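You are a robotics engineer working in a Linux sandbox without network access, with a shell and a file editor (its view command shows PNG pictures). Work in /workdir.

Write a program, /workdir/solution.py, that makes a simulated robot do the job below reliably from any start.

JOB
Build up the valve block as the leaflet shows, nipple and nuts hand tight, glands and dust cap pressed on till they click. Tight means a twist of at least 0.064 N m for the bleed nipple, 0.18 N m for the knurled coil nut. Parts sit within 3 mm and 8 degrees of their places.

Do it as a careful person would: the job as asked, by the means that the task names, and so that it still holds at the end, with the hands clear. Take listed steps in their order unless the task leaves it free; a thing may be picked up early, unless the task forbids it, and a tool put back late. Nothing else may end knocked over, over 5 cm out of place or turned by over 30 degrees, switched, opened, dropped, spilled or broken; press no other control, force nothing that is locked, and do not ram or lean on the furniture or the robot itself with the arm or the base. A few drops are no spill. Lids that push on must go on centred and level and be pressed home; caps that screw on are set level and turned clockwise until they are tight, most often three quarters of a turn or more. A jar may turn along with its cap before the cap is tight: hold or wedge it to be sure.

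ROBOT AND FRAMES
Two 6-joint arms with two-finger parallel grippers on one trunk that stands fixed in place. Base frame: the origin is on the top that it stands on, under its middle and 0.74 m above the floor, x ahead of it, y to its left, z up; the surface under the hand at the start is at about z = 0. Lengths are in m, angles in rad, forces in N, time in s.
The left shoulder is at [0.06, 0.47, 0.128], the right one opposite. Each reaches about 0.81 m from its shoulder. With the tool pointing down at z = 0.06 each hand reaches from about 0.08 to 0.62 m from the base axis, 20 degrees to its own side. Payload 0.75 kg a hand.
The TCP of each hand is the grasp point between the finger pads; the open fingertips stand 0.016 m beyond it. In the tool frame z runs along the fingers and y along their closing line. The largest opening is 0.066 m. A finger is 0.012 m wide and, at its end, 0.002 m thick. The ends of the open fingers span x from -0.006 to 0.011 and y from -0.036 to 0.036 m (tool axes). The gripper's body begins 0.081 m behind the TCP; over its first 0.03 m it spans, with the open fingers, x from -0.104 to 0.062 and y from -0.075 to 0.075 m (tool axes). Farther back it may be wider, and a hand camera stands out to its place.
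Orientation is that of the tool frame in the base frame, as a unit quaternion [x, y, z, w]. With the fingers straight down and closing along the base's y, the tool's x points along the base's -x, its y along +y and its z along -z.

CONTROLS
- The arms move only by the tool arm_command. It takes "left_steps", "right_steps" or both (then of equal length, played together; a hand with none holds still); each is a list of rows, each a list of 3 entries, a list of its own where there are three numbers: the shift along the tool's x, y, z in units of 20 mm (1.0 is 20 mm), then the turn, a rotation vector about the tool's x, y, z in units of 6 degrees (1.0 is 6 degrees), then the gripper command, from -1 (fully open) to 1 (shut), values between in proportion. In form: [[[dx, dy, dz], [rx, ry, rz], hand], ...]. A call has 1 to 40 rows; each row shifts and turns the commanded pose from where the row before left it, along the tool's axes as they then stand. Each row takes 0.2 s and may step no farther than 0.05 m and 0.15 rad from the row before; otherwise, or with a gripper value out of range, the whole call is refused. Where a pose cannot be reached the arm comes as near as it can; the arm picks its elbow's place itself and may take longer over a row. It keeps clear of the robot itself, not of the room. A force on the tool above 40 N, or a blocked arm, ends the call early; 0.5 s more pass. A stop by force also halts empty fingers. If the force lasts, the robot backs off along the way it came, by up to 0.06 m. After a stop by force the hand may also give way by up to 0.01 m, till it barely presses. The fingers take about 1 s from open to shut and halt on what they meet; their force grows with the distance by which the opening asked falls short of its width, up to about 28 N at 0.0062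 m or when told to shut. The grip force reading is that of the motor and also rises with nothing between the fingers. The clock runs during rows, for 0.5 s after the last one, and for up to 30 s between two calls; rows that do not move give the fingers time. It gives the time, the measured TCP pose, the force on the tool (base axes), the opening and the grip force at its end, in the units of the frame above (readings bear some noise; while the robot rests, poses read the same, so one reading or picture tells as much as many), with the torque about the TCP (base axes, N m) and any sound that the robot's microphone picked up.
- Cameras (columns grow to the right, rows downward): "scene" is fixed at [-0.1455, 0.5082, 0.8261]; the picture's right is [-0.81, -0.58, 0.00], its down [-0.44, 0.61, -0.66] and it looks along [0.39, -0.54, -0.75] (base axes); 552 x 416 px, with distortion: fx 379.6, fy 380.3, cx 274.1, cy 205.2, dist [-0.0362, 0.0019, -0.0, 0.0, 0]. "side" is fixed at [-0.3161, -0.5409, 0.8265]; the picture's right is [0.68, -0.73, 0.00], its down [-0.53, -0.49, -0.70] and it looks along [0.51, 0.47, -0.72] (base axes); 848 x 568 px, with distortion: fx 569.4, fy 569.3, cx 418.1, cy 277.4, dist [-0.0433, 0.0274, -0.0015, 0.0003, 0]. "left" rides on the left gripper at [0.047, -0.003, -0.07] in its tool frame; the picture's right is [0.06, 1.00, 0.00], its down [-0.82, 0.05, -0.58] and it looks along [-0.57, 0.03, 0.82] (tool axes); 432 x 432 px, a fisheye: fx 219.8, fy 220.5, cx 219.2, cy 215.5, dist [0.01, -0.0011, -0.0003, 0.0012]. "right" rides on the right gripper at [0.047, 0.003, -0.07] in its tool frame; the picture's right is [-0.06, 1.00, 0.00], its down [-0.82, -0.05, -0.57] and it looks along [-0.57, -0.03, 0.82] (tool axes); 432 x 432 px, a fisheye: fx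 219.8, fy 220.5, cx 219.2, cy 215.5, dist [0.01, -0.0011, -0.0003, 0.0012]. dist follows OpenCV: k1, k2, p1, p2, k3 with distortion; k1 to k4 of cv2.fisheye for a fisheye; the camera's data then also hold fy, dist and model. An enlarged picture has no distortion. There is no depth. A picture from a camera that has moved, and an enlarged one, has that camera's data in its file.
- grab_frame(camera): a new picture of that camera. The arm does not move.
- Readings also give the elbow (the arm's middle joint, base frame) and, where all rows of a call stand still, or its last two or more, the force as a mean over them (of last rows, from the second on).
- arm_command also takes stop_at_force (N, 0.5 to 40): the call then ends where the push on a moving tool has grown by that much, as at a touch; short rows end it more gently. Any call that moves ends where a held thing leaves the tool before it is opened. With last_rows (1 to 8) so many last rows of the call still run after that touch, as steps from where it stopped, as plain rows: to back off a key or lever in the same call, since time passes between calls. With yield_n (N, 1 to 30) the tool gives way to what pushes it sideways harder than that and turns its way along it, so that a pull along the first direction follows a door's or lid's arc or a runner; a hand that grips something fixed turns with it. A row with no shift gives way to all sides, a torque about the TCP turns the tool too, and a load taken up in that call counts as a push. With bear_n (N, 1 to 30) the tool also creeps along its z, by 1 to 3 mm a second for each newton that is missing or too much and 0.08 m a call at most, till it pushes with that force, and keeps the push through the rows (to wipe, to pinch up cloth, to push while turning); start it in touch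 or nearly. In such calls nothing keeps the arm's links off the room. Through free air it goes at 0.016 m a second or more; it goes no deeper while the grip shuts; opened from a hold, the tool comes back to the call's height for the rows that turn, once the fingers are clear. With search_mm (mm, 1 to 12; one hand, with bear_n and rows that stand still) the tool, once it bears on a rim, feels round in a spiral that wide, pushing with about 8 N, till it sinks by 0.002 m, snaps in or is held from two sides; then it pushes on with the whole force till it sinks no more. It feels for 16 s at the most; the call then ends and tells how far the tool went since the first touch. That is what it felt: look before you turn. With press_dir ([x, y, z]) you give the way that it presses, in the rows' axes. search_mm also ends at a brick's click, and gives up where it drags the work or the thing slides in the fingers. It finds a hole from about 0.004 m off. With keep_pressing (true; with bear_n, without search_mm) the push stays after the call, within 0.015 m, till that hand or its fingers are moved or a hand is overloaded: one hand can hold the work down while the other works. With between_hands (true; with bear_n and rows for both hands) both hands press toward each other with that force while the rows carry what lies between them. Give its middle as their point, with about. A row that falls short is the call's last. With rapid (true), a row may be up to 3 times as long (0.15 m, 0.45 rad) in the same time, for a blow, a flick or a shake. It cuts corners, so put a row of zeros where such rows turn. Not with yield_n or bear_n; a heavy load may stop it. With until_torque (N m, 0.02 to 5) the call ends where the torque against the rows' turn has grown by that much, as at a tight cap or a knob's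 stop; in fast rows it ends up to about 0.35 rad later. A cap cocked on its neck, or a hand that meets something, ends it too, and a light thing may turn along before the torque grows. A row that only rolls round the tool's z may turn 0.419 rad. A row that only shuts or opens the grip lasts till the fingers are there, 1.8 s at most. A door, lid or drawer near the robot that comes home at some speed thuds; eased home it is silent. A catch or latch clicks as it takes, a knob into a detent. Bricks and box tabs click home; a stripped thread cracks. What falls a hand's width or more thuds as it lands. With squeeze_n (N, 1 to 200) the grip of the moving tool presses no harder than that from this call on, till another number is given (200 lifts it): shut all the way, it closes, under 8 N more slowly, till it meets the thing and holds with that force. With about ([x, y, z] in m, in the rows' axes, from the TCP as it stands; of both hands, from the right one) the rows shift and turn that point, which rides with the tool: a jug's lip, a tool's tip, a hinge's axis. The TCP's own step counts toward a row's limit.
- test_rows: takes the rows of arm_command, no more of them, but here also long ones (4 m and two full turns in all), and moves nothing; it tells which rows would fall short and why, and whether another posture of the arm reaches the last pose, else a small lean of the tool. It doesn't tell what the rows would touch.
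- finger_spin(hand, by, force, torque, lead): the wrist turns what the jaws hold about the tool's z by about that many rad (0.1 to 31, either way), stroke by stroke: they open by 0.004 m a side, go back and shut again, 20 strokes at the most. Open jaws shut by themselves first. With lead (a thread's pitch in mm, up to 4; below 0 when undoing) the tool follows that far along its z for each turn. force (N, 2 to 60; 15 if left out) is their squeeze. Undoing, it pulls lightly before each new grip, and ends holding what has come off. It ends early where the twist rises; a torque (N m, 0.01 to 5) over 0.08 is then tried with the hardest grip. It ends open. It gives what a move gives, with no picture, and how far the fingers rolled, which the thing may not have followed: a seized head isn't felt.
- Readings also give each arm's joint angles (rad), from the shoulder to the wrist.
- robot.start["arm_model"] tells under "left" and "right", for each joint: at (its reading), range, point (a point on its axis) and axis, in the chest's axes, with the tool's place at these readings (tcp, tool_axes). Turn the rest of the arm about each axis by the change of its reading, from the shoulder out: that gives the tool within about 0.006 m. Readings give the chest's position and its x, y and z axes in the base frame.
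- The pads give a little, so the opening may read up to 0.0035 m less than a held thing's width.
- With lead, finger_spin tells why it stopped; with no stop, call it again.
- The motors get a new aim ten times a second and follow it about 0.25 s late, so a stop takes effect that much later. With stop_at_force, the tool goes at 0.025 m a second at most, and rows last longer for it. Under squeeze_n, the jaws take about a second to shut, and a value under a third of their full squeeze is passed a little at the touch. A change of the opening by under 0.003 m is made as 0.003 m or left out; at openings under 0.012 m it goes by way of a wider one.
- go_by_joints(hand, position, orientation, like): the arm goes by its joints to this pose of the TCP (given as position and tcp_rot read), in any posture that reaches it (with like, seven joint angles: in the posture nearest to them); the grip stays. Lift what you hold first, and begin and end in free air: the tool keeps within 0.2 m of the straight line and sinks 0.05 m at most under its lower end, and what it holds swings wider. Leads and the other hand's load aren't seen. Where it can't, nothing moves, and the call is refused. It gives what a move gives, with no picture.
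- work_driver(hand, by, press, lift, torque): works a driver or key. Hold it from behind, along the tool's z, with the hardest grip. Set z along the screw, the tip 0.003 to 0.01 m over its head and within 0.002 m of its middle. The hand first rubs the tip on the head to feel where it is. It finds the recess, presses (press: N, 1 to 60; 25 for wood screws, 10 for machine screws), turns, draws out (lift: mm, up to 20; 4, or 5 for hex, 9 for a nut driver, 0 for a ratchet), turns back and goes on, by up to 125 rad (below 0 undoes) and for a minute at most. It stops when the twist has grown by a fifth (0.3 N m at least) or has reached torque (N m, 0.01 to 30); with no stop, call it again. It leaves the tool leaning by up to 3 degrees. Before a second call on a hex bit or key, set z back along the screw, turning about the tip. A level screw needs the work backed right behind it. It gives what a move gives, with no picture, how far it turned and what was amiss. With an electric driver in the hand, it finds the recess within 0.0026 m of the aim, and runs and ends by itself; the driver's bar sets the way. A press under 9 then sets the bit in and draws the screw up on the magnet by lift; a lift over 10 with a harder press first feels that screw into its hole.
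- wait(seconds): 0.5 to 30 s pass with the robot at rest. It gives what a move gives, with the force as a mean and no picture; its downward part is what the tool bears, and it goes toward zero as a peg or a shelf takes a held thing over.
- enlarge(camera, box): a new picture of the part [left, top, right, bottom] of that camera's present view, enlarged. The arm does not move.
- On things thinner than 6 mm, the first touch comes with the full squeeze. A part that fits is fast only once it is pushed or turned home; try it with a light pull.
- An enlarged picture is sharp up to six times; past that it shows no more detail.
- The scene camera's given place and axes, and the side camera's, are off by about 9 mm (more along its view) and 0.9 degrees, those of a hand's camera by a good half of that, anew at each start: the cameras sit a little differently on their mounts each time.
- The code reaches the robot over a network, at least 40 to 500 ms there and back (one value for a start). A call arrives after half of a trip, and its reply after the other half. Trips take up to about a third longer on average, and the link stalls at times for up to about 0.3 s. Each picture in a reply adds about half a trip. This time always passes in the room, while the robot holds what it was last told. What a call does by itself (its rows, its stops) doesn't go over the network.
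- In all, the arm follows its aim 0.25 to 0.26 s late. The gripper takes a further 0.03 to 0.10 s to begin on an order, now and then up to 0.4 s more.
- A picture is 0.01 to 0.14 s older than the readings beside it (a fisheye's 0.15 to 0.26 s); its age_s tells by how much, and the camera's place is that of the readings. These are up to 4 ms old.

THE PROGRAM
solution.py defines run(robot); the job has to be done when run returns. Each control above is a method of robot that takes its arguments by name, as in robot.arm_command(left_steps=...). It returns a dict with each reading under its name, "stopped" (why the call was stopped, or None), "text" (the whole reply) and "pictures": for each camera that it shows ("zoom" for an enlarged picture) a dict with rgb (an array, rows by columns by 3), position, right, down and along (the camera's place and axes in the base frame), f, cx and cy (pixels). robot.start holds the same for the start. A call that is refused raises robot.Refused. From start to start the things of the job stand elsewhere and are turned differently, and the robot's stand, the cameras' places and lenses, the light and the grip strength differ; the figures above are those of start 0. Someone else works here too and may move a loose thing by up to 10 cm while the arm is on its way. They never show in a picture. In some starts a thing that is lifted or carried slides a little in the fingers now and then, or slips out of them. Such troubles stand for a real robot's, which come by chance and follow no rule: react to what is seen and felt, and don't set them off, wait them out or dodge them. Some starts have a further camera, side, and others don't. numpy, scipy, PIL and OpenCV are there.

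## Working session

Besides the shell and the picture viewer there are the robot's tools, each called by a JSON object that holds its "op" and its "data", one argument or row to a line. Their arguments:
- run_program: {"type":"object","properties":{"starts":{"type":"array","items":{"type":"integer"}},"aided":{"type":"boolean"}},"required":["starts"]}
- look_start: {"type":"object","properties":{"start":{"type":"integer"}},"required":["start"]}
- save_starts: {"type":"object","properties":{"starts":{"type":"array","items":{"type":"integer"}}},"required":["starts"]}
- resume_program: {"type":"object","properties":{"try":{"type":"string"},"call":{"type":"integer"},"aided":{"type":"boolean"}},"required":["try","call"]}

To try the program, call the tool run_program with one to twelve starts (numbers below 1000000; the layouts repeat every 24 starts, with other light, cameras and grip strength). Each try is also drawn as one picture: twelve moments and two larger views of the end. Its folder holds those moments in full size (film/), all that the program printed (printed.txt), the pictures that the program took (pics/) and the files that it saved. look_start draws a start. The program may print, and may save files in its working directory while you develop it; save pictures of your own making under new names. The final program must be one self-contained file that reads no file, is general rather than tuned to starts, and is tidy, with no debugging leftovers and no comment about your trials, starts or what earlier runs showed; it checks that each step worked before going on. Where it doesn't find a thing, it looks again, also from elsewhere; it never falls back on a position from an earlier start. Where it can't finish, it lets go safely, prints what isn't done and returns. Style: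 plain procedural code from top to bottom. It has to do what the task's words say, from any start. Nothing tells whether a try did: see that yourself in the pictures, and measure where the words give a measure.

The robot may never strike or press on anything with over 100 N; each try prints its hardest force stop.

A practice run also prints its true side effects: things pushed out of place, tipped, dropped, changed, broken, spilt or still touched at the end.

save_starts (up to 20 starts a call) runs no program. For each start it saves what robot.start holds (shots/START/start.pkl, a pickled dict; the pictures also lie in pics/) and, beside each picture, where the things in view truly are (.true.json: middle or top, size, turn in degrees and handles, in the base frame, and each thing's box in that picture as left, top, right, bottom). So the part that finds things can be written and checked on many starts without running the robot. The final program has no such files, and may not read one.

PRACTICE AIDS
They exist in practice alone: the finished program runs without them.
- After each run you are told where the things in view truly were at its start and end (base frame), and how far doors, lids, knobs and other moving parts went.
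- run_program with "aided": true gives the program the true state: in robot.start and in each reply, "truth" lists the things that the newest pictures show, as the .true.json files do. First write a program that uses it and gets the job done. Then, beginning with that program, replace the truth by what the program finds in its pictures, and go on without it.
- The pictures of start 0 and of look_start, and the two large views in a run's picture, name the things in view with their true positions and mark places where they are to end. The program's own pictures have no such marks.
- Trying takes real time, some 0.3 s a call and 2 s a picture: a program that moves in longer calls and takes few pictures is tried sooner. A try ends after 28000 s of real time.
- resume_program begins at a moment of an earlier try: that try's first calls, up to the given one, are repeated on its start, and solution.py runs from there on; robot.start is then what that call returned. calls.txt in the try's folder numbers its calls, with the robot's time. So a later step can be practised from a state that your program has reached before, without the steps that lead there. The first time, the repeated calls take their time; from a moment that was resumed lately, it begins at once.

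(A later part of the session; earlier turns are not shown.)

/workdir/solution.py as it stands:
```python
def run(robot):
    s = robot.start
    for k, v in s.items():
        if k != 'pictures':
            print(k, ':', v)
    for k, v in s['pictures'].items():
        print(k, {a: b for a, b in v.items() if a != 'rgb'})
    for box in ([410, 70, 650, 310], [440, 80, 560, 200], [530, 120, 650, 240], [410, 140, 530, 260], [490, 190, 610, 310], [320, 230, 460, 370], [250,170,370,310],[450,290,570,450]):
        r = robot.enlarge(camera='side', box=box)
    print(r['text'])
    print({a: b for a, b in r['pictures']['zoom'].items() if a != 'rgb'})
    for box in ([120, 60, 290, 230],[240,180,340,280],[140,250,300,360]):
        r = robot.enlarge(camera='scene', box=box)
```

```bash
cd /workdir; mkdir -p v; cat > t1.py <<'EOF'
import pickle, json, glob, numpy as np, cv2
ims=[]
for s in range(12):
    d=pickle.load(open(f'shots/{s}/start.pkl','rb'))
    print(s, list(d['pictures'].keys()), d['left_position'], d['right_position'], d['chest position'], d['left_tcp_rot'])
    for k,p in d['pictures'].items():
        print('   ',k,p['rgb'].shape,p['position'],p['along'],p['f'],p['model'])
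    ims.append(cv2.resize(d['pictures']['scene']['rgb'][:,:,::-1],(552,416)))
cv2.imwrite('v/a.png',np.vstack([np.hstack(ims[i*3:i*3+3]) for i in range(2)]))
cv2.imwrite('v/b.png',np.vstack([np.hstack(ims[6+i*3:6+i*3+3]) for i in range(2)]))
EOF
python3 t1.py
```

```text
0 ['scene', 'right', 'left', 'side'] [0.2696, 0.3199, 0.3532] [0.3005, -0.4695, 0.325] [0.0, -0.0, 0.128] [0.0, 1.0, 0.004, -0.006]
    scene (416, 552, 3) [-0.1455  0.5082  0.8261] [ 0.3874 -0.5395 -0.7476] 379.6 radial
    right (432, 432, 3) [ 0.2541 -0.4665  0.3956] [ 0.5655 -0.0326 -0.8241] 219.8 fisheye
    left (432, 432, 3) [0.2231 0.3163 0.4241] [ 0.565   0.0402 -0.8241] 219.8 fisheye
    side (568, 848, 3) [-0.3161 -0.5409  0.8265] [ 0.5095  0.4731 -0.7187] 569.4 radial
1 ['scene', 'right', 'left', 'side'] [0.3068, 0.174, 0.2553] [0.2868, -0.0361, 0.2537] [0.0001, -0.0001, 0.1281] [0.002, 1.0, 0.005, -0.005]
    scene (416, 552, 3) [-0.4808  0.7828  0.7653] [ 0.4816 -0.6904 -0.5398] 537.6 radial
    right (432, 432, 3) [ 0.2404 -0.0324  0.3242] [ 0.5656 -0.0451 -0.8234] 219.8 fisheye
    left (432, 432, 3) [0.26   0.1707 0.3264] [ 0.5637  0.0396 -0.825 ] 219.8 fisheye
    side (568, 848, 3) [ 0.4785 -0.6887  0.5973] [-0.3865  0.7119 -0.5863] 600.3 radial
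2 ['scene', 'right', 'left', 'side'] [0.3103, 0.1691, 0.2942] [0.3291, -0.1266, 0.2547] [0.0001, 0.0001, 0.128] [0.001, 1.0, 0.005, -0.002]
    scene (416, 552, 3) [-0.3957 -0.4058  0.7624] [ 0.5335  0.4699 -0.7033] 469.4 radial
    right (432, 432, 3) [ 0.2828 -0.1234  0.3248] [ 0.5652 -0.0414 -0.8239] 219.8 fisheye
    left (432, 432, 3) [0.2633 0.1658 0.3649] [ 0.5692  0.0426 -0.8211] 219.8 fisheye
    side (568, 848, 3) [-0.8435 -0.7453  1.259 ] [ 0.5701  0.4625 -0.679 ] 737.5 radial
3 ['scene', 'right', 'left', 'side'] [0.3958, 0.471, 0.2498] [0.3824, -0.4053, 0.2561] [-0.0001, 0.0002, 0.1281] [0.0, 1.0, 0.002, -0.008]
    scene (416, 552, 3) [ 0.6077 -0.3356  0.942 ] [-0.4242  0.3382 -0.8401] 529.2 radial
    right (432, 432, 3) [ 0.3365 -0.4026  0.3268] [ 0.5637 -0.0347 -0.8253] 219.8 fisheye
    left (432, 432, 3) [0.3493 0.4683 0.3213] [ 0.5611  0.0353 -0.8269] 219.8 fisheye
    side (568, 848, 3) [0.3374 0.5787 0.9425] [-0.1725 -0.5701 -0.8032] 709.0 radial
4 ['scene', 'right', 'left', 'side'] [0.3168, 0.1566, 0.2778] [0.3318, -0.1195, 0.2545] [-0.0, -0.0, 0.1281] [0.002, 1.0, 0.006, -0.004]
    scene (416, 552, 3) [-0.2484 -0.4934  0.8488] [ 0.3396  0.536  -0.7729] 521.3 radial
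    right (432, 432, 3) [ 0.2853 -0.1165  0.3249] [ 0.5679 -0.0421 -0.822 ] 219.8 fisheye
    left (432, 432, 3) [0.2702 0.1535 0.3484] [ 0.5678  0.0418 -0.8221] 219.8 fisheye
    side (568, 848, 3) [-0.2728  0.6593  1.1102] [ 0.3511 -0.4864 -0.8001] 737.5 radial
5 ['scene', 'right', 'left', 'side'] [0.2867, 0.0307, 0.254] [0.2756, -0.3143, 0.3337] [-0.0001, -0.0001, 0.128] [0.004, 1.0, 0.008, -0.004]
    scene (416, 552, 3) [-0.2368 -0.4435  0.8314] [ 0.4149  0.4027 -0.8159] 421.4 radial
    right (432, 432, 3) [ 0.2294 -0.3115  0.4043] [ 0.5653 -0.0406 -0.8239] 219.8 fisheye
    left (432, 432, 3) [0.2399 0.0276 0.3248] [ 0.5676  0.0419 -0.8222] 219.8 fisheye
    side (568, 848, 3) [ 0.5652 -0.9081  1.5081] [-0.2522  0.4958 -0.831 ] 737.5 radial
6 ['scene', 'right', 'left', 'side'] [0.3323, 0.2538, 0.2556] [0.3493, -0.0545, 0.2541] [0.0001, 0.0, 0.1278] [0.002, 1.0, 0.005, -0.006]
    scene (416, 552, 3) [-0.3044  0.524   0.768 ] [ 0.4549 -0.528  -0.7171] 467.1 radial
    right (432, 432, 3) [ 0.3022 -0.0512  0.3247] [ 0.5668 -0.0433 -0.8228] 219.8 fisheye
    left (432, 432, 3) [0.286  0.2502 0.3265] [ 0.5648  0.0407 -0.8242] 219.8 fisheye
    side (568, 848, 3) [-0.5729 -1.0666  1.2256] [ 0.3868  0.644  -0.66  ] 737.5 radial
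7 ['scene', 'right', 'left', 'side'] [0.344, 0.0766, 0.2538] [0.3361, -0.248, 0.2561] [-0.0001, -0.0, 0.1279] [0.003, 1.0, 0.007, -0.005]
    scene (416, 552, 3) [0.4426 0.7083 0.6855] [-0.2454 -0.7284 -0.6397] 463.6 radial
    right (432, 432, 3) [ 0.2893 -0.2445  0.3265] [ 0.5657 -0.042  -0.8235] 219.8 fisheye
    left (432, 432, 3) [0.2979 0.073  0.3246] [ 0.5661  0.0405 -0.8233] 219.8 fisheye
    side (568, 848, 3) [0.5905 0.0708 1.3599] [-0.2792 -0.0242 -0.9599] 737.5 radial
8 ['scene', 'right', 'left', 'side'] [0.3057, 0.1774, 0.2554] [0.328, -0.1307, 0.2549] [0.0001, 0.0001, 0.1279] [0.002, 1.0, 0.006, -0.005]
    scene (416, 552, 3) [-0.2455  0.4274  0.7901] [ 0.4054 -0.5162 -0.7544] 520.8 radial
    right (432, 432, 3) [ 0.2813 -0.1267  0.3254] [ 0.5657 -0.0429 -0.8235] 219.8 fisheye
    left (432, 432, 3) [0.2588 0.1736 0.3264] [ 0.567   0.0413 -0.8226] 219.8 fisheye
    side (568, 848, 3) [-0.2165 -0.573   0.7254] [ 0.3234  0.6474 -0.6901] 602.8 radial
9 ['scene', 'right', 'left', 'side'] [0.2676, 0.1084, 0.2884] [0.2774, -0.0804, 0.2758] [-0.0001, 0.0002, 0.128] [0.003, 1.0, 0.006, -0.004]
    scene (416, 552, 3) [-0.432   0.5639  0.6261] [ 0.5808 -0.6082 -0.5411] 498.1 radial
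    right (432, 432, 3) [ 0.2308 -0.0771  0.3461] [ 0.5681 -0.042  -0.8219] 219.8 fisheye
    left (432, 432, 3) [0.2206 0.1051 0.3591] [ 0.5675  0.044  -0.8222] 219.8 fisheye
    side (568, 848, 3) [-0.7131  0.8941  1.3005] [ 0.4838 -0.5305 -0.696 ] 737.5 radial
10 ['scene', 'right', 'left', 'side'] [0.3681, 0.2623, 0.2556] [0.3464, -0.0665, 0.254] [-0.0, -0.0001, 0.128] [0.001, 1.0, 0.004, -0.005]
    scene (416, 552, 3) [-0.3228 -0.4595  0.7779] [ 0.4605  0.5253 -0.7155] 486.5 radial
    right (432, 432, 3) [ 0.2994 -0.063   0.3243] [ 0.5665 -0.0427 -0.8229] 219.8 fisheye
    left (432, 432, 3) [0.3221 0.2589 0.3267] [ 0.5654  0.0397 -0.8239] 219.8 fisheye
    side (568, 848, 3) [-0.1611  0.6975  1.1665] [ 0.2541 -0.48   -0.8397] 737.5 radial
11 ['scene', 'right', 'left', 'side'] [0.2963, 0.192, 0.3094] [0.3483, -0.0585, 0.254] [-0.0002, 0.0, 0.128] [0.002, 1.0, 0.004, -0.005]
    scene (416, 552, 3) [-0.2204  0.4093  0.8489] [ 0.3405 -0.4614 -0.8193] 445.6 radial
    right (432, 432, 3) [ 0.3019 -0.0547  0.3245] [ 0.5665 -0.0443 -0.8229] 219.8 fisheye
    left (432, 432, 3) [0.2496 0.1885 0.3803] [ 0.565   0.0392 -0.8242] 219.8 fisheye
    side (568, 848, 3) [-0.4195 -0.8936  1.4263] [ 0.3153  0.5381 -0.7817] 737.5 radial
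```

View /workdir/v/a.png

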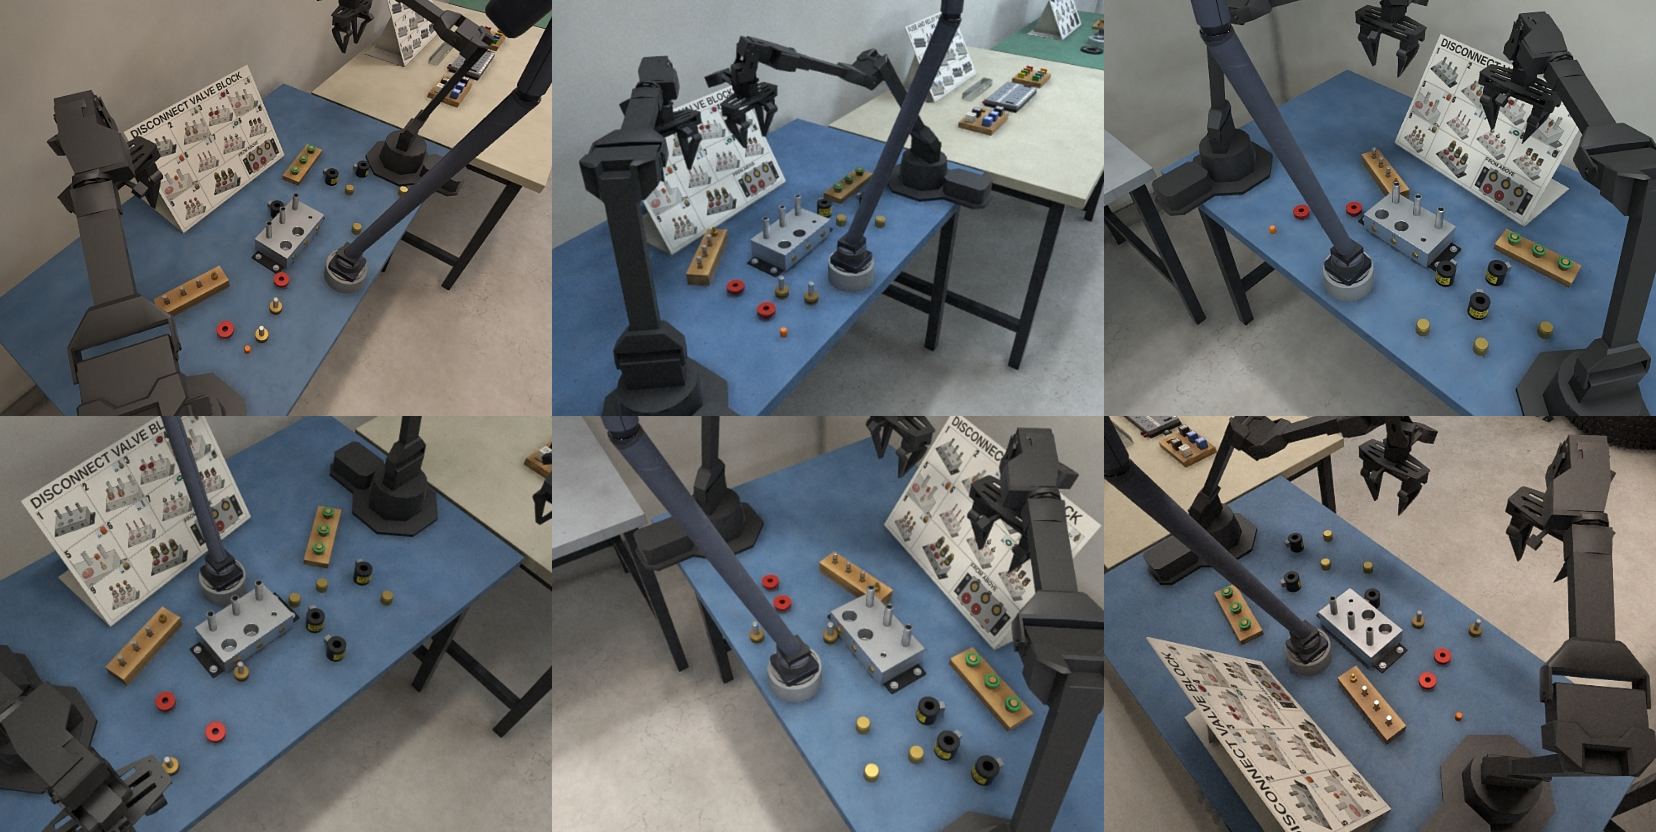

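View /workdir/v/b.png

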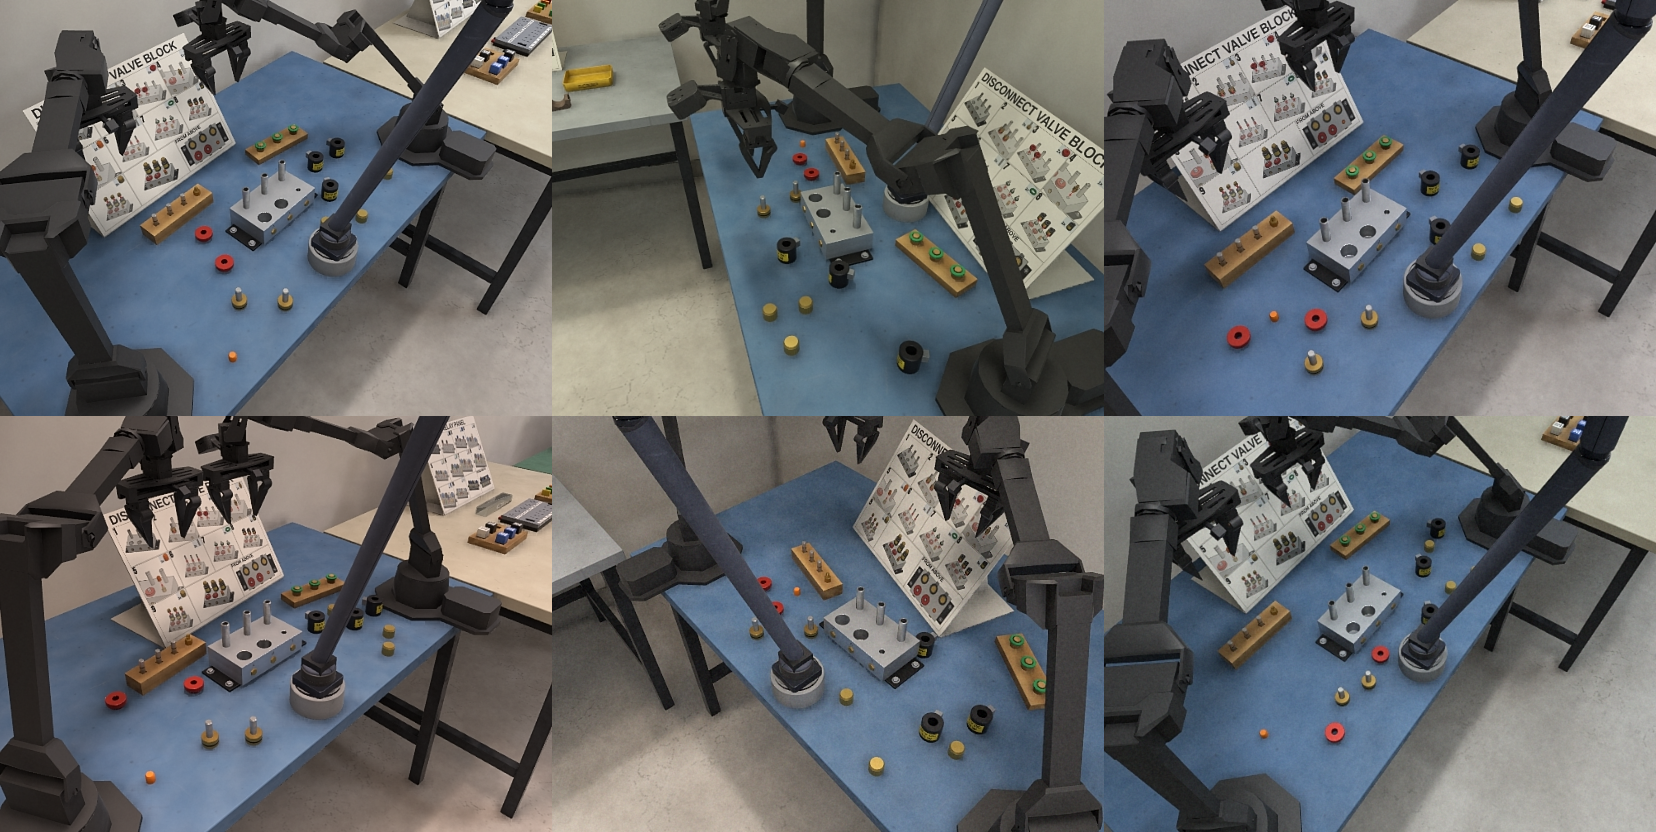

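```bash
cd /workdir; cat > t2.py <<'EOF'
import pickle, json, glob, numpy as np, cv2
for s in range(14):
    th={}
    for f in glob.glob(f'shots/{s}/pics/*.true.json'):
        for t in json.load(open(f))['things']:
            th[(t['name'],tuple(t['centre']))]=t
    print('start',s, len(th))
    by={}
    for k,t in sorted(th.items()):
        by.setdefault(k[0],[]).append('(%.3f %.3f %.3f|%d)'%(*k[1],t['yaw']))
    for k in by: print('  ',k,' '.join(by[k]))
EOF
python3 t2.py
```

```text
start 0 16
   bleed nipple (0.240 0.206 0.037|-111)
   coil seal (0.295 -0.215 0.033|-83) (0.302 -0.270 0.033|-83) (0.308 -0.326 0.033|-83)
   dust cap (0.076 0.287 0.008|-119)
   knurled coil nut (0.128 -0.256 0.011|-117)
   piston (0.069 0.245 0.025|-79) (0.083 0.174 0.025|-103)
   piston gland (0.115 0.108 0.009|-82) (0.141 0.284 0.009|-67)
   solenoid coil (0.140 -0.347 0.020|-58) (0.199 -0.264 0.020|-93) (0.255 -0.061 0.020|-88)
   valve plunger (0.254 0.243 0.035|-111) (0.269 0.281 0.035|-111) (0.283 0.318 0.035|-111)
start 1 16
   bleed nipple (0.325 0.086 0.037|-60)
   coil seal (0.212 -0.266 0.033|-89) (0.213 -0.322 0.033|-89) (0.214 -0.378 0.033|-89)
   dust cap (0.012 0.220 0.008|-72)
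   knurled coil nut (0.131 -0.160 0.011|-96)
   piston (0.025 0.112 0.025|-126) (0.086 0.133 0.025|-62)
   piston gland (0.076 0.195 0.009|-86) (0.174 0.179 0.009|-71)
   solenoid coil (0.043 -0.089 0.020|-124) (0.124 -0.261 0.020|-92) (0.194 -0.172 0.020|-126)
   valve plunger (0.265 0.190 0.035|-60) (0.285 0.155 0.035|-60) (0.305 0.121 0.035|-60)
start 2 16
   bleed nipple (0.258 0.090 0.037|-114)
   coil seal (0.294 -0.205 0.033|-87) (0.297 -0.261 0.033|-87) (0.301 -0.317 0.033|-87)
   dust cap (-0.013 0.219 0.008|-103)
   knurled coil nut (0.007 -0.180 0.011|-107)
   piston (0.080 0.142 0.025|-64) (0.164 0.308 0.025|-98)
   piston gland (0.064 0.209 0.009|-68) (0.150 0.125 0.009|-72)
   solenoid coil (0.111 -0.233 0.020|-57) (0.134 -0.145 0.020|-91) (0.201 -0.223 0.020|-118)
   valve plunger (0.274 0.126 0.035|-114) (0.290 0.163 0.035|-114) (0.306 0.200 0.035|-114)
start 3 16
   bleed nipple (0.009 -0.156 0.037|107)
   coil seal (-0.002 0.305 0.033|127) (0.032 0.261 0.033|127) (0.066 0.217 0.033|127)
   dust cap (0.252 -0.361 0.008|129)
   knurled coil nut (0.137 0.164 0.011|79)
   piston (0.197 -0.099 0.025|68) (0.265 -0.308 0.025|54)
   piston gland (0.155 -0.248 0.009|52) (0.264 -0.209 0.009|104)
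   solenoid coil (0.169 0.251 0.020|67) (0.196 0.091 0.020|63) (0.272 0.077 0.020|94)
   valve plunger (0.020 -0.194 0.035|107) (0.032 -0.233 0.035|107) (0.044 -0.271 0.035|107)
start 4 16
   bleed nipple (0.248 0.082 0.037|-76)
   coil seal (0.290 -0.272 0.033|-93) (0.293 -0.216 0.033|-93) (0.296 -0.161 0.033|-93)
   dust cap (0.023 0.232 0.008|-80)
   knurled coil nut (0.092 -0.248 0.011|-85)
   piston (-0.016 0.126 0.025|-119) (0.107 0.044 0.025|-113)
   piston gland (0.069 0.172 0.009|-87) (0.077 0.239 0.009|-88)
   solenoid coil (0.148 -0.265 0.020|-85) (0.163 -0.198 0.020|-114) (0.172 -0.336 0.020|-102)
   valve plunger (0.219 0.199 0.035|-76) (0.229 0.160 0.035|-76) (0.238 0.121 0.035|-76)
start 5 16
   bleed nipple (0.019 -0.125 0.037|82)
   coil seal (-0.059 0.158 0.033|78) (-0.047 0.212 0.033|78) (-0.035 0.267 0.033|78)
   dust cap (0.121 -0.331 0.008|71)
   knurled coil nut (0.205 0.179 0.011|95)
   piston (0.238 -0.115 0.025|111) (0.314 -0.226 0.025|105)
   piston gland (0.136 -0.232 0.009|74) (0.205 -0.216 0.009|88)
   solenoid coil (0.098 0.189 0.020|72) (0.191 0.291 0.020|74) (0.200 0.005 0.020|95)
   valve plunger (0.003 -0.244 0.035|82) (0.008 -0.204 0.035|82) (0.014 -0.165 0.035|82)
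start 6 16
   bleed nipple (0.327 0.075 0.037|-89)
   coil seal (0.319 -0.259 0.033|-99) (0.327 -0.204 0.033|-99) (0.335 -0.148 0.033|-99)
   dust cap (-0.003 0.295 0.008|-86)
   knurled coil nut (0.060 -0.060 0.011|-75)
   piston (-0.002 0.152 0.025|-97) (0.065 0.208 0.025|-110)
   piston gland (0.150 0.163 0.009|-60) (0.240 0.137 0.009|-56)
   solenoid coil (0.116 -0.145 0.020|-126) (0.196 -0.280 0.020|-89) (0.204 -0.202 0.020|-99)
   valve plunger (0.325 0.195 0.035|-89) (0.326 0.115 0.035|-89) (0.326 0.155 0.035|-89)
start 7 16
   bleed nipple (0.070 -0.147 0.037|88)
   coil seal (0.009 0.231 0.033|106) (0.024 0.177 0.033|106) (0.040 0.123 0.033|106)
   dust cap (0.144 -0.324 0.008|55)
   knurled coil nut (0.361 0.194 0.011|95)
   piston (0.225 -0.109 0.025|114) (0.308 -0.080 0.025|104)
   piston gland (0.166 -0.178 0.009|115) (0.173 -0.251 0.009|77)
   solenoid coil (0.168 0.361 0.020|64) (0.214 0.160 0.020|53) (0.290 0.063 0.020|112)
   valve plunger (0.066 -0.267 0.035|88) (0.068 -0.227 0.035|88) (0.069 -0.187 0.035|88)
start 8 16
   bleed nipple (0.315 0.066 0.037|-95)
   coil seal (0.281 -0.242 0.033|-91) (0.282 -0.186 0.033|-91) (0.283 -0.130 0.033|-91)
   dust cap (0.188 0.200 0.008|-60)
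   knurled coil nut (-0.024 -0.119 0.011|-101)
   piston (0.053 0.109 0.025|-123) (0.075 0.224 0.025|-108)
   piston gland (0.124 0.164 0.009|-57) (0.206 0.264 0.009|-61)
   solenoid coil (0.060 -0.112 0.020|-114) (0.119 -0.320 0.020|-104) (0.144 -0.205 0.020|-105)
   valve plunger (0.319 0.106 0.035|-95) (0.322 0.145 0.035|-95) (0.326 0.185 0.035|-95)
start 9 16
   bleed nipple (0.282 0.075 0.037|-84)
   coil seal (0.253 -0.361 0.033|-100) (0.263 -0.306 0.033|-100) (0.273 -0.250 0.033|-100)
   dust cap (0.066 0.321 0.008|-112)
   knurled coil nut (0.169 -0.263 0.011|-90)
   piston (0.014 0.149 0.025|-67) (0.060 0.205 0.025|-113)
   piston gland (0.190 0.137 0.009|-79) (0.256 0.265 0.009|-107)
   solenoid coil (0.106 -0.255 0.020|-80) (0.108 -0.334 0.020|-67) (0.161 -0.184 0.020|-91)
   valve plunger (0.270 0.194 0.035|-84) (0.274 0.155 0.035|-84) (0.278 0.115 0.035|-84)
start 10 16
   bleed nipple (0.219 0.166 0.037|-103)
   coil seal (0.321 -0.313 0.033|-123) (0.352 -0.266 0.033|-123) (0.382 -0.219 0.033|-123)
   dust cap (0.160 0.205 0.008|-97)
   knurled coil nut (0.048 -0.083 0.011|-94)
   piston (0.017 0.161 0.025|-86) (0.105 0.088 0.025|-104)
   piston gland (0.086 0.189 0.009|-73) (0.115 0.273 0.009|-87)
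   solenoid coil (0.116 -0.231 0.020|-75) (0.192 -0.279 0.020|-97) (0.249 -0.099 0.020|-94)
   valve plunger (0.229 0.205 0.035|-103) (0.238 0.244 0.035|-103) (0.247 0.283 0.035|-103)
start 11 16
   bleed nipple (0.328 0.102 0.037|-93)
   coil seal (0.329 -0.276 0.033|-95) (0.334 -0.220 0.033|-95) (0.339 -0.165 0.033|-95)
   dust cap (0.159 0.315 0.008|-78)
   knurled coil nut (0.051 -0.201 0.011|-109)
   piston (0.060 0.108 0.025|-105) (0.081 0.168 0.025|-105)
   piston gland (0.047 0.233 0.009|-53) (0.078 0.042 0.009|-102)
   solenoid coil (0.049 -0.103 0.020|-133) (0.140 -0.215 0.020|-116) (0.181 -0.343 0.020|-80)
   valve plunger (0.330 0.142 0.035|-93) (0.332 0.181 0.035|-93) (0.334 0.221 0.035|-93)
start 12 16
   bleed nipple (-0.009 -0.161 0.037|103)
   coil seal (-0.013 0.313 0.033|95) (-0.008 0.258 0.033|95) (-0.003 0.202 0.033|95)
   dust cap (0.117 -0.340 0.008|69)
   knurled coil nut (0.319 0.157 0.011|118)
   piston (0.248 -0.237 0.025|85) (0.279 -0.090 0.025|119)
   piston gland (0.112 -0.219 0.009|65) (0.195 -0.178 0.009|116)
   solenoid coil (0.109 0.184 0.020|65) (0.160 0.351 0.020|68) (0.192 0.164 0.020|66)
   valve plunger (0.000 -0.200 0.035|103) (0.009 -0.239 0.035|103) (0.017 -0.278 0.035|103)
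start 13 16
   bleed nipple (0.323 0.106 0.037|-90)
   coil seal (0.274 -0.165 0.033|-66) (0.296 -0.216 0.033|-66) (0.319 -0.268 0.033|-66)
   dust cap (0.155 0.289 0.008|-61)
   knurled coil nut (0.064 -0.193 0.011|-64)
   piston (-0.019 0.238 0.025|-66) (0.027 0.108 0.025|-88)
   piston gland (0.122 0.216 0.009|-121) (0.206 0.151 0.009|-89)
   solenoid coil (0.032 -0.108 0.020|-77) (0.105 -0.276 0.020|-93) (0.190 -0.344 0.020|-55)
   valve plunger (0.322 0.226 0.035|-90) (0.323 0.146 0.035|-90) (0.323 0.186 0.035|-90)
```

{"op": "look_start", "data": {
  "start": 3
}}

```text
clock: 0.0
left_position: [0.3958, 0.471, 0.2498]
left_tcp_rot: [0.0, 1.0, 0.002, -0.008]
left_force: [0.2, -0.6, -0.5]
left_wrist_torque: [-0.02, -0.04, 0.03]
left_opening: 0.0659
left_finger_force: 0.0
left_joint angles: [-0.002, -0.066, 0.0, 1.576, -0.003, 1.648, -0.003]
left_elbow: [0.0989, 0.47, 0.4311]
right_position: [0.3824, -0.4053, 0.2561]
right_tcp_rot: [-0.001, 1.0, 0.0, -0.006]
right_force: [0.6, 0.6, -0.1]
right_wrist_torque: [0.01, -0.02, 0.02]
right_opening: 0.0659
right_finger_force: 0.0
right_joint angles: [0.197, -0.089, 0.0, 1.581, 0.002, 1.663, 0.194]
right_elbow: [0.092, -0.4641, 0.432]
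chest position: [-0.0001, 0.0002, 0.1281]
chest axes: [[1.0, -0.0002, 0.0], [0.0002, 1.0, 0.0], [0.0, 0.0, 1.0]]
pictures: runs/004_start3/pics/000_scene.png, runs/004_start3/pics/000_right.png, runs/004_start3/pics/000_left.png, runs/004_start3/pics/000_side.png
```

View /workdir/runs/004_start3/pics/000_side.png

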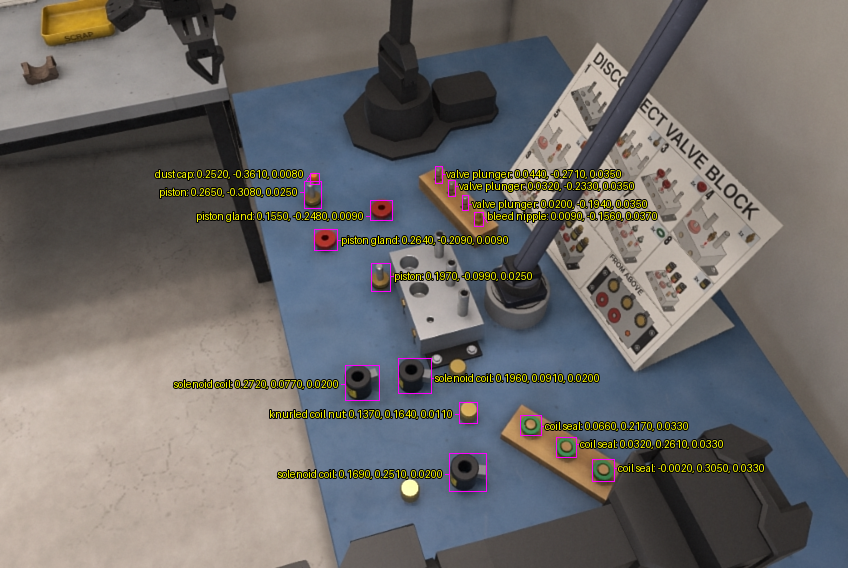

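```bash
cd /workdir; cat > t1.py <<'EOF'
import pickle, json, glob, numpy as np, cv2
ims=[]
for s in range(12):
    d=pickle.load(open(f'shots/{s}/start.pkl','rb'))
    ims.append(d['pictures']['left']['rgb'][:,:,::-1])
    ims.append(d['pictures']['right']['rgb'][:,:,::-1])
cv2.imwrite('v/a.png',np.vstack([np.hstack(ims[i*4:i*4+4]) for i in range(3)]))
EOF
python3 t1.py
```

```text
(no output)
```

View /workdir/v/a.png

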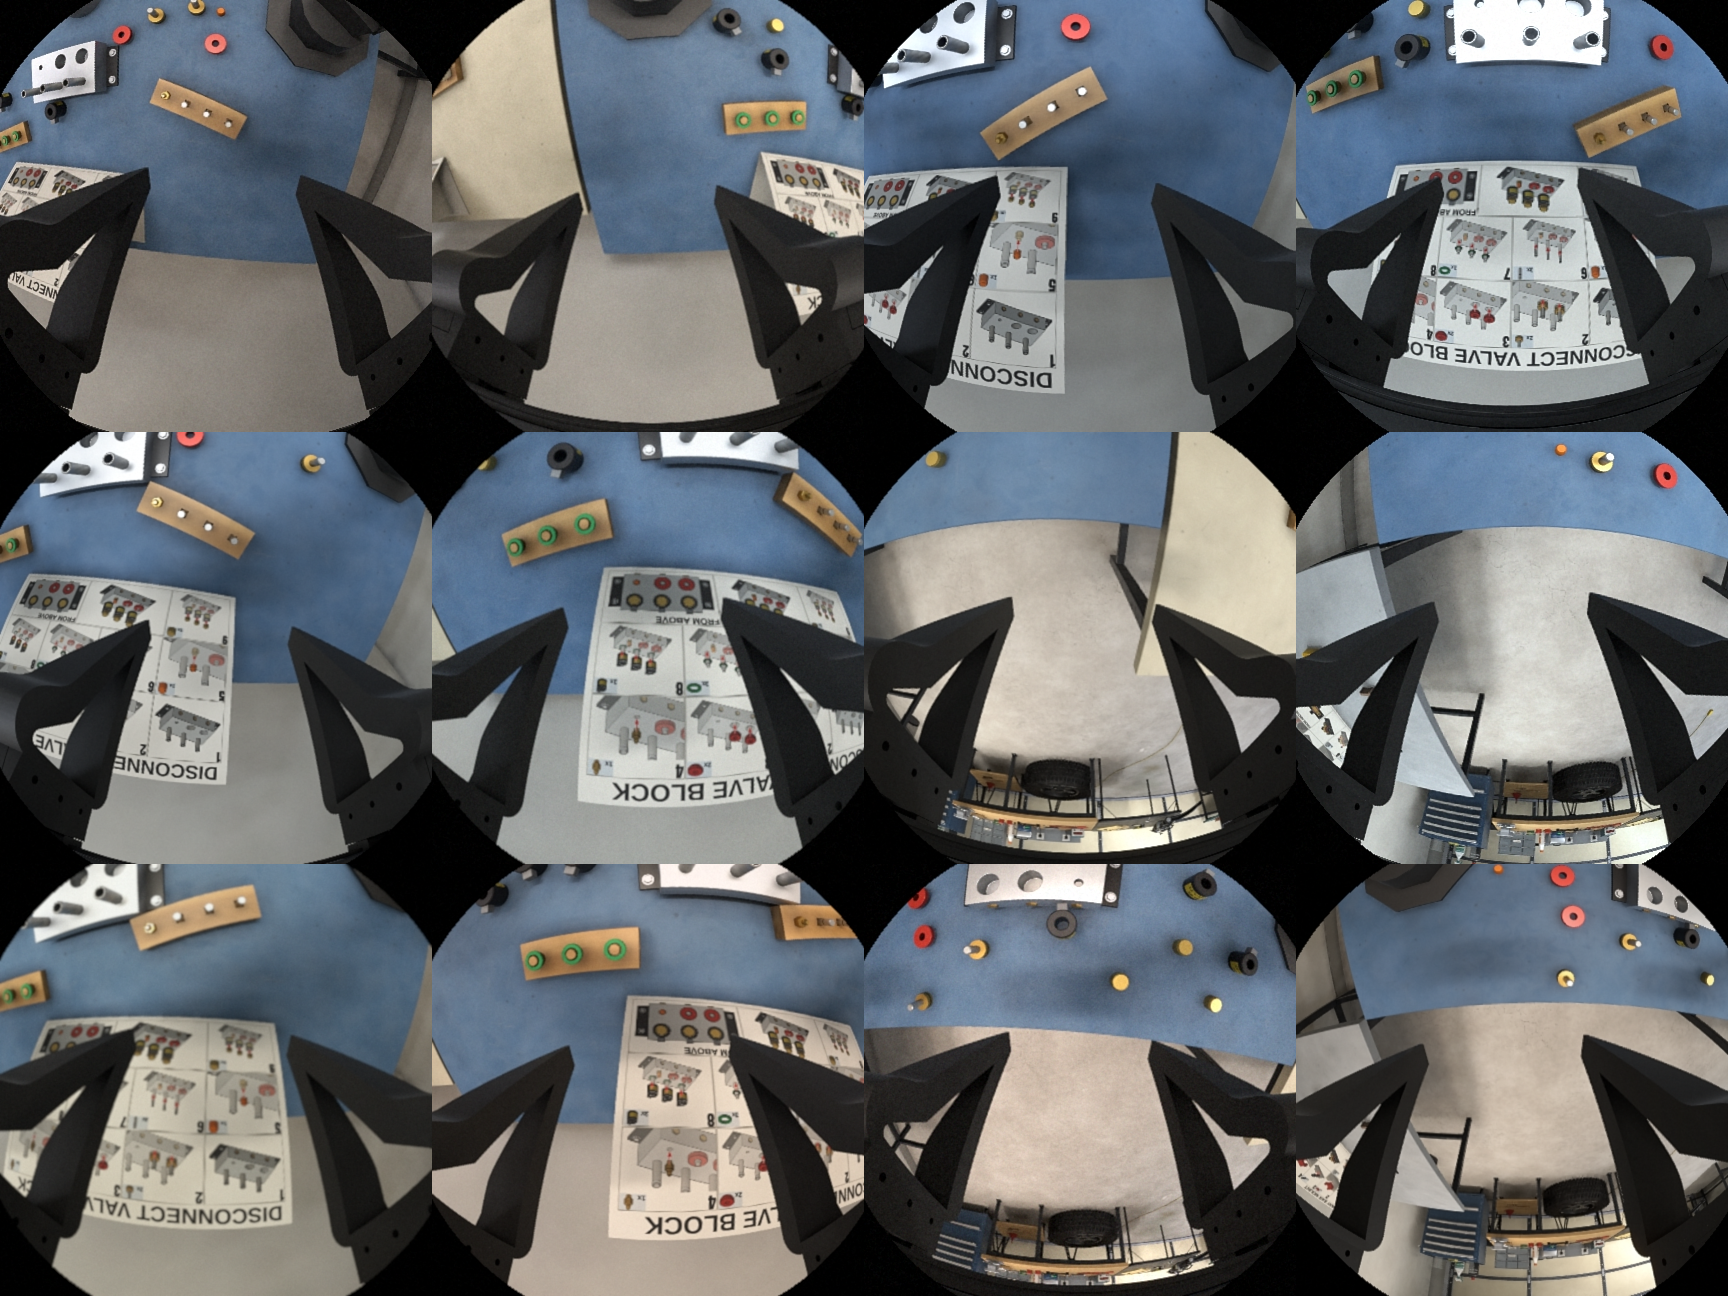

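```bash
cd /workdir; mkdir -p dev; cat > dev/base0.py <<'EOF'
import numpy as np, time, pickle
from scipy.spatial.transform import Rotation as Rot
LOG=[]
def pose(r,h):
    return np.array(r[h+'_position'],float), Rot.from_quat(r[h+'_tcp_rot']).as_matrix()
def down(yaw):
    return Rot.from_euler('z',yaw).as_matrix()@np.diag([-1.,1,-1])
def rows_to(p,R,p1,R1,grip,step=0.04,turn=0.14,hold=0):
    rv=Rot.from_matrix(R.T@R1).as_rotvec()
    n=max(1,int(np.ceil(max(np.linalg.norm(p1-p)/step,np.linalg.norm(rv)/turn))))
    rows=[]
    for i in range(n):
        Ri=R@Rot.from_rotvec(rv*i/n).as_matrix()
        rows.append([list(map(float,Ri.T@(p1-p)/n/0.02)),list(map(float,rv/n/np.radians(6))),grip])
    rows+= [[[0,0,0],[0,0,0],grip]]*hold
    return rows
def show(r,h,p1=None,R1=None,tag=''):
    p,R=pose(r,h)
    s='%s t=%.1f p=%s'%(tag,r['clock'],np.round(p,4))
    if p1 is not None:
        s+=' err mm %s deg %s'%(np.round((p-p1)*1000,1),np.round(np.degrees(Rot.from_matrix(R@R1.T).as_rotvec()),2))
    s+=' F %s T %s open %.4f %.1f %s'%(r[h+'_force'],r[h+'_wrist_torque'],r[h+'_opening'],r[h+'_finger_force'],r['stopped'])
    print(s)
def keep(r,tag=''):
    d={k:v for k,v in r.items() if k!='pictures'}
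    d['tag']=tag
    d['pictures']=r.get('pictures',{})
    LOG.append(d)
    return r
EOF
cat dev/base0.py > solution.py; cat >> solution.py <<'EOF'
def run(robot):
    r=keep(robot.start); h='left'
    cp,cR=pose(r,h)
    t0=time.time()
    for i in range(2):
        r=robot.arm_command(left_steps=[[[0,0,0],[0,0,0],-1]]*2); show(r,h,cp,cR,'zero')
    print(r['text'], list(r['pictures']), time.time()-t0)
    def go(p1,R1,g=-1,**k):
        nonlocal cp,cR,r
        t0=time.time()
        r=robot.arm_command(left_steps=rows_to(cp,cR,np.array(p1),R1,g,**k)); cp,cR=np.array(p1),R1
        show(r,h,cp,cR,'go %.1fs'%(time.time()-t0))
    go([0.2,0.1,0.22],down(0))
    for i in range(2):
        r=robot.arm_command(left_steps=[[[0,0,0],[0,0,0],-1]]*2); show(r,h,cp,cR,'zero')
    for d in ([1,0,0],[0,1,0],[0,0,1]):
        for s in (1,1,1,1,-1,-1,-1,-1,-1,-1,1,1):
            go(cp+0.001*s*np.array(d),cR)
    for p,y in (([0.19,0.02,0.2],0),([0.19,0.02,0.14],0),([0.19,0.02,0.14],-0.8),([0.19,0.02,0.14],-1.57),([0.19,0.02,0.2],-2.4),([0.19,0.02,0.14],0.8),([0.19,0.02,0.14],1.57)):
        go(p,down(y),hold=2)
        t0=time.time()
        keep(robot.grab_frame(camera='left'))
        z=keep(robot.enlarge(camera='left',box=[108,30,324,246]))
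        print('pics %.1f'%(time.time()-t0), z['text'], {a:b for a,b in z['pictures']['zoom'].items() if a!='rgb'}, z['pictures']['zoom']['rgb'].shape, [k for k in z])
    for g in (0,0.5,1):
        go(cp,cR,g,hold=5)
        z=keep(robot.enlarge(camera='left',box=[148,110,292,254]))
    pickle.dump(LOG,open('log.pkl','wb'))
EOF
```

```text
(no output)
```

{"op": "run_program", "data": {
  "starts": [0]
}}

```text
start 0: the program ran to its end; ended at 55 s after 68 calls; force stops 0; side effects: none; picture: runs/005_start0/film.png
truly, at the start (base frame, m): piston middle [0.083, 0.174, 0.025], turned -103.0 degrees; piston middle [0.069, 0.245, 0.025], turned -79.0 degrees; valve plunger middle [0.283, 0.318, 0.035], turned -111.0 degrees; coil seal middle [0.295, -0.215, 0.033], turned -83.0 degrees; solenoid coil middle [0.255, -0.061, 0.02], turned -88.0 degrees; valve plunger middle [0.269, 0.281, 0.035], turned -111.0 degrees; coil seal middle [0.302, -0.27, 0.033], turned -83.0 degrees; solenoid coil middle [0.199, -0.264, 0.02], turned -93.0 degrees; valve plunger middle [0.254, 0.243, 0.035], turned -111.0 degrees; coil seal middle [0.308, -0.326, 0.033], turned -83.0 degrees; solenoid coil middle [0.14, -0.347, 0.02], turned -58.0 degrees; piston gland middle [0.115, 0.108, 0.009], turned -82.0 degrees; piston gland middle [0.141, 0.284, 0.009], turned -67.0 degrees; bleed nipple middle [0.24, 0.206, 0.037], turned -111.0 degrees; dust cap middle [0.076, 0.287, 0.008], turned -119.0 degrees; knurled coil nut middle [0.128, -0.256, 0.011], turned -117.0 degrees
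truly, at the end (base frame, m): piston middle [0.083, 0.174, 0.025], turned -103.0 degrees; piston middle [0.069, 0.245, 0.025], turned -79.0 degrees; valve plunger middle [0.283, 0.318, 0.035], turned -111.0 degrees; coil seal middle [0.295, -0.215, 0.033], turned -83.0 degrees; solenoid coil middle [0.255, -0.061, 0.02], turned -88.0 degrees; valve plunger middle [0.269, 0.281, 0.035], turned -111.0 degrees; coil seal middle [0.302, -0.27, 0.033], turned -83.0 degrees; solenoid coil middle [0.199, -0.264, 0.02], turned -93.0 degrees; valve plunger middle [0.254, 0.243, 0.035], turned -111.0 degrees; coil seal middle [0.308, -0.326, 0.033], turned -83.0 degrees; solenoid coil middle [0.14, -0.347, 0.02], turned -58.0 degrees; piston gland middle [0.115, 0.108, 0.009], turned -82.0 degrees; piston gland middle [0.141, 0.284, 0.009], turned -67.0 degrees; bleed nipple middle [0.24, 0.206, 0.037], turned -111.0 degrees; dust cap middle [0.076, 0.287, 0.008], turned -119.0 degrees; knurled coil nut middle [0.128, -0.256, 0.011], turned -117.0 degrees
, 0.1] T [-0.15, 0.01, -0.02] open 0.0661 0.0 None
pics 2.3 1.35 times; it has an f, cx and cy of its own {'position': array([0.1891, 0.0659, 0.2107]), 'right': array([0.998 , 0.0635, 0.0087]), 'down': array([ 0.0471, -0.8187,  0.5722]), 'along': array([ 0.0435, -0.5706, -0.8201]), 'f': 296.3, 'cx': 223.9, 'cy': 379.6, 'age_s': 0.184} (432, 432, 3) ['stopped', 'text', '1.35 times; it has an f, cx and cy of its own', 'pictures']
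go 1.8s t=42.7 p=[0.192  0.0199 0.1908] err mm [ 2.  -0.1 -9.2] deg [ 1.17 -0.16  0.07] F [-0.4, 3.9, -4.1] T [-0.13, -0.11, 0.02] open 0.0661 0.0 None
pics 2.5 1.35 times; it has an f, cx and cy of its own {'position': array([0.2249, 0.0523, 0.2619]), 'right': array([ 0.7189, -0.695 , -0.0136]), 'down': array([-0.57  , -0.6007,  0.5605]), 'along': array([-0.3976, -0.3952, -0.8281]), 'f': 296.3, 'cx': 223.9, 'cy': 379.6, 'age_s': 0.186} (432, 432, 3) ['stopped', 'text', '1.35 times; it has an f, cx and cy of its own', 'pictures']
go 3.2s t=46.4 p=[0.1921 0.0189 0.1594] err mm [ 2.1 -1.1 19.4] deg [ 0.44 -0.73 64.78] F [1.3, -5.6, 3.0] T [0.16, -0.02, 0.04] open 0.0661 0.1 None
pics 2.9 1.35 times; it has an f, cx and cy of its own {'position': array([ 0.2111, -0.0255,  0.2293]), 'right': array([-0.9136, -0.4065, -0.0107]), 'down': array([-0.3364,  0.7405,  0.5818]), 'along': array([-0.2285,  0.5352, -0.8133]), 'f': 296.3, 'cx': 223.9, 'cy': 379.6, 'age_s': 0.158} (432, 432, 3) ['stopped', 'text', '1.35 times; it has an f, cx and cy of its own', 'pictures']
go 2.2s t=48.8 p=[0.1909 0.0189 0.1561] err mm [ 0.9 -1.1 16.1] deg [ 0.43 -0.6  64.39] F [0.2, -2.2, 0.3] T [0.02, 0.07, 0.0] open 0.0661 0.1 None
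pics 2.6 1.35 times; it has an f, cx and cy of its own {'position': array([ 2.344e-01, -1.000e-04,  2.268e-01]), 'right': array([-0.3807, -0.9246, -0.0135]), 'down': array([-0.7601,  0.3045,  0.574 ]), 'along': array([-0.5267,  0.2289, -0.8187]), 'f': 296.3, 'cx': 223.9, 'cy': 379.6, 'age_s': 0.159} (432, 432, 3) ['stopped', 'text', '1.35 times; it has an f, cx and cy of its own', 'pictures']
go 1.9s t=51.2 p=[0.1905 0.0198 0.1566] err mm [ 0.5 -0.2 16.6] deg [ 0.77 -0.77 64.61] F [-0.2, 1.1, -0.9] T [0.1, 0.08, -0.02] open 0.0329 0.0 None
go 2.2s t=53.2 p=[0.1906 0.0197 0.1569] err mm [ 0.6 -0.3 16.9] deg [ 0.77 -0.77 64.61] F [-0.5, 1.2, -1.0] T [-0.03, 0.03, 0.01] open 0.0160 0.0 None
go 2.0s t=55.2 p=[0.1906 0.0196 0.157 ] err mm [ 0.6 -0.4 17. ] deg [ 0.68 -0.68 64.61] F [-0.2, 0.1, 0.3] T [0.16, 0.07, 0.02] open 0.0000 21.9 None
```

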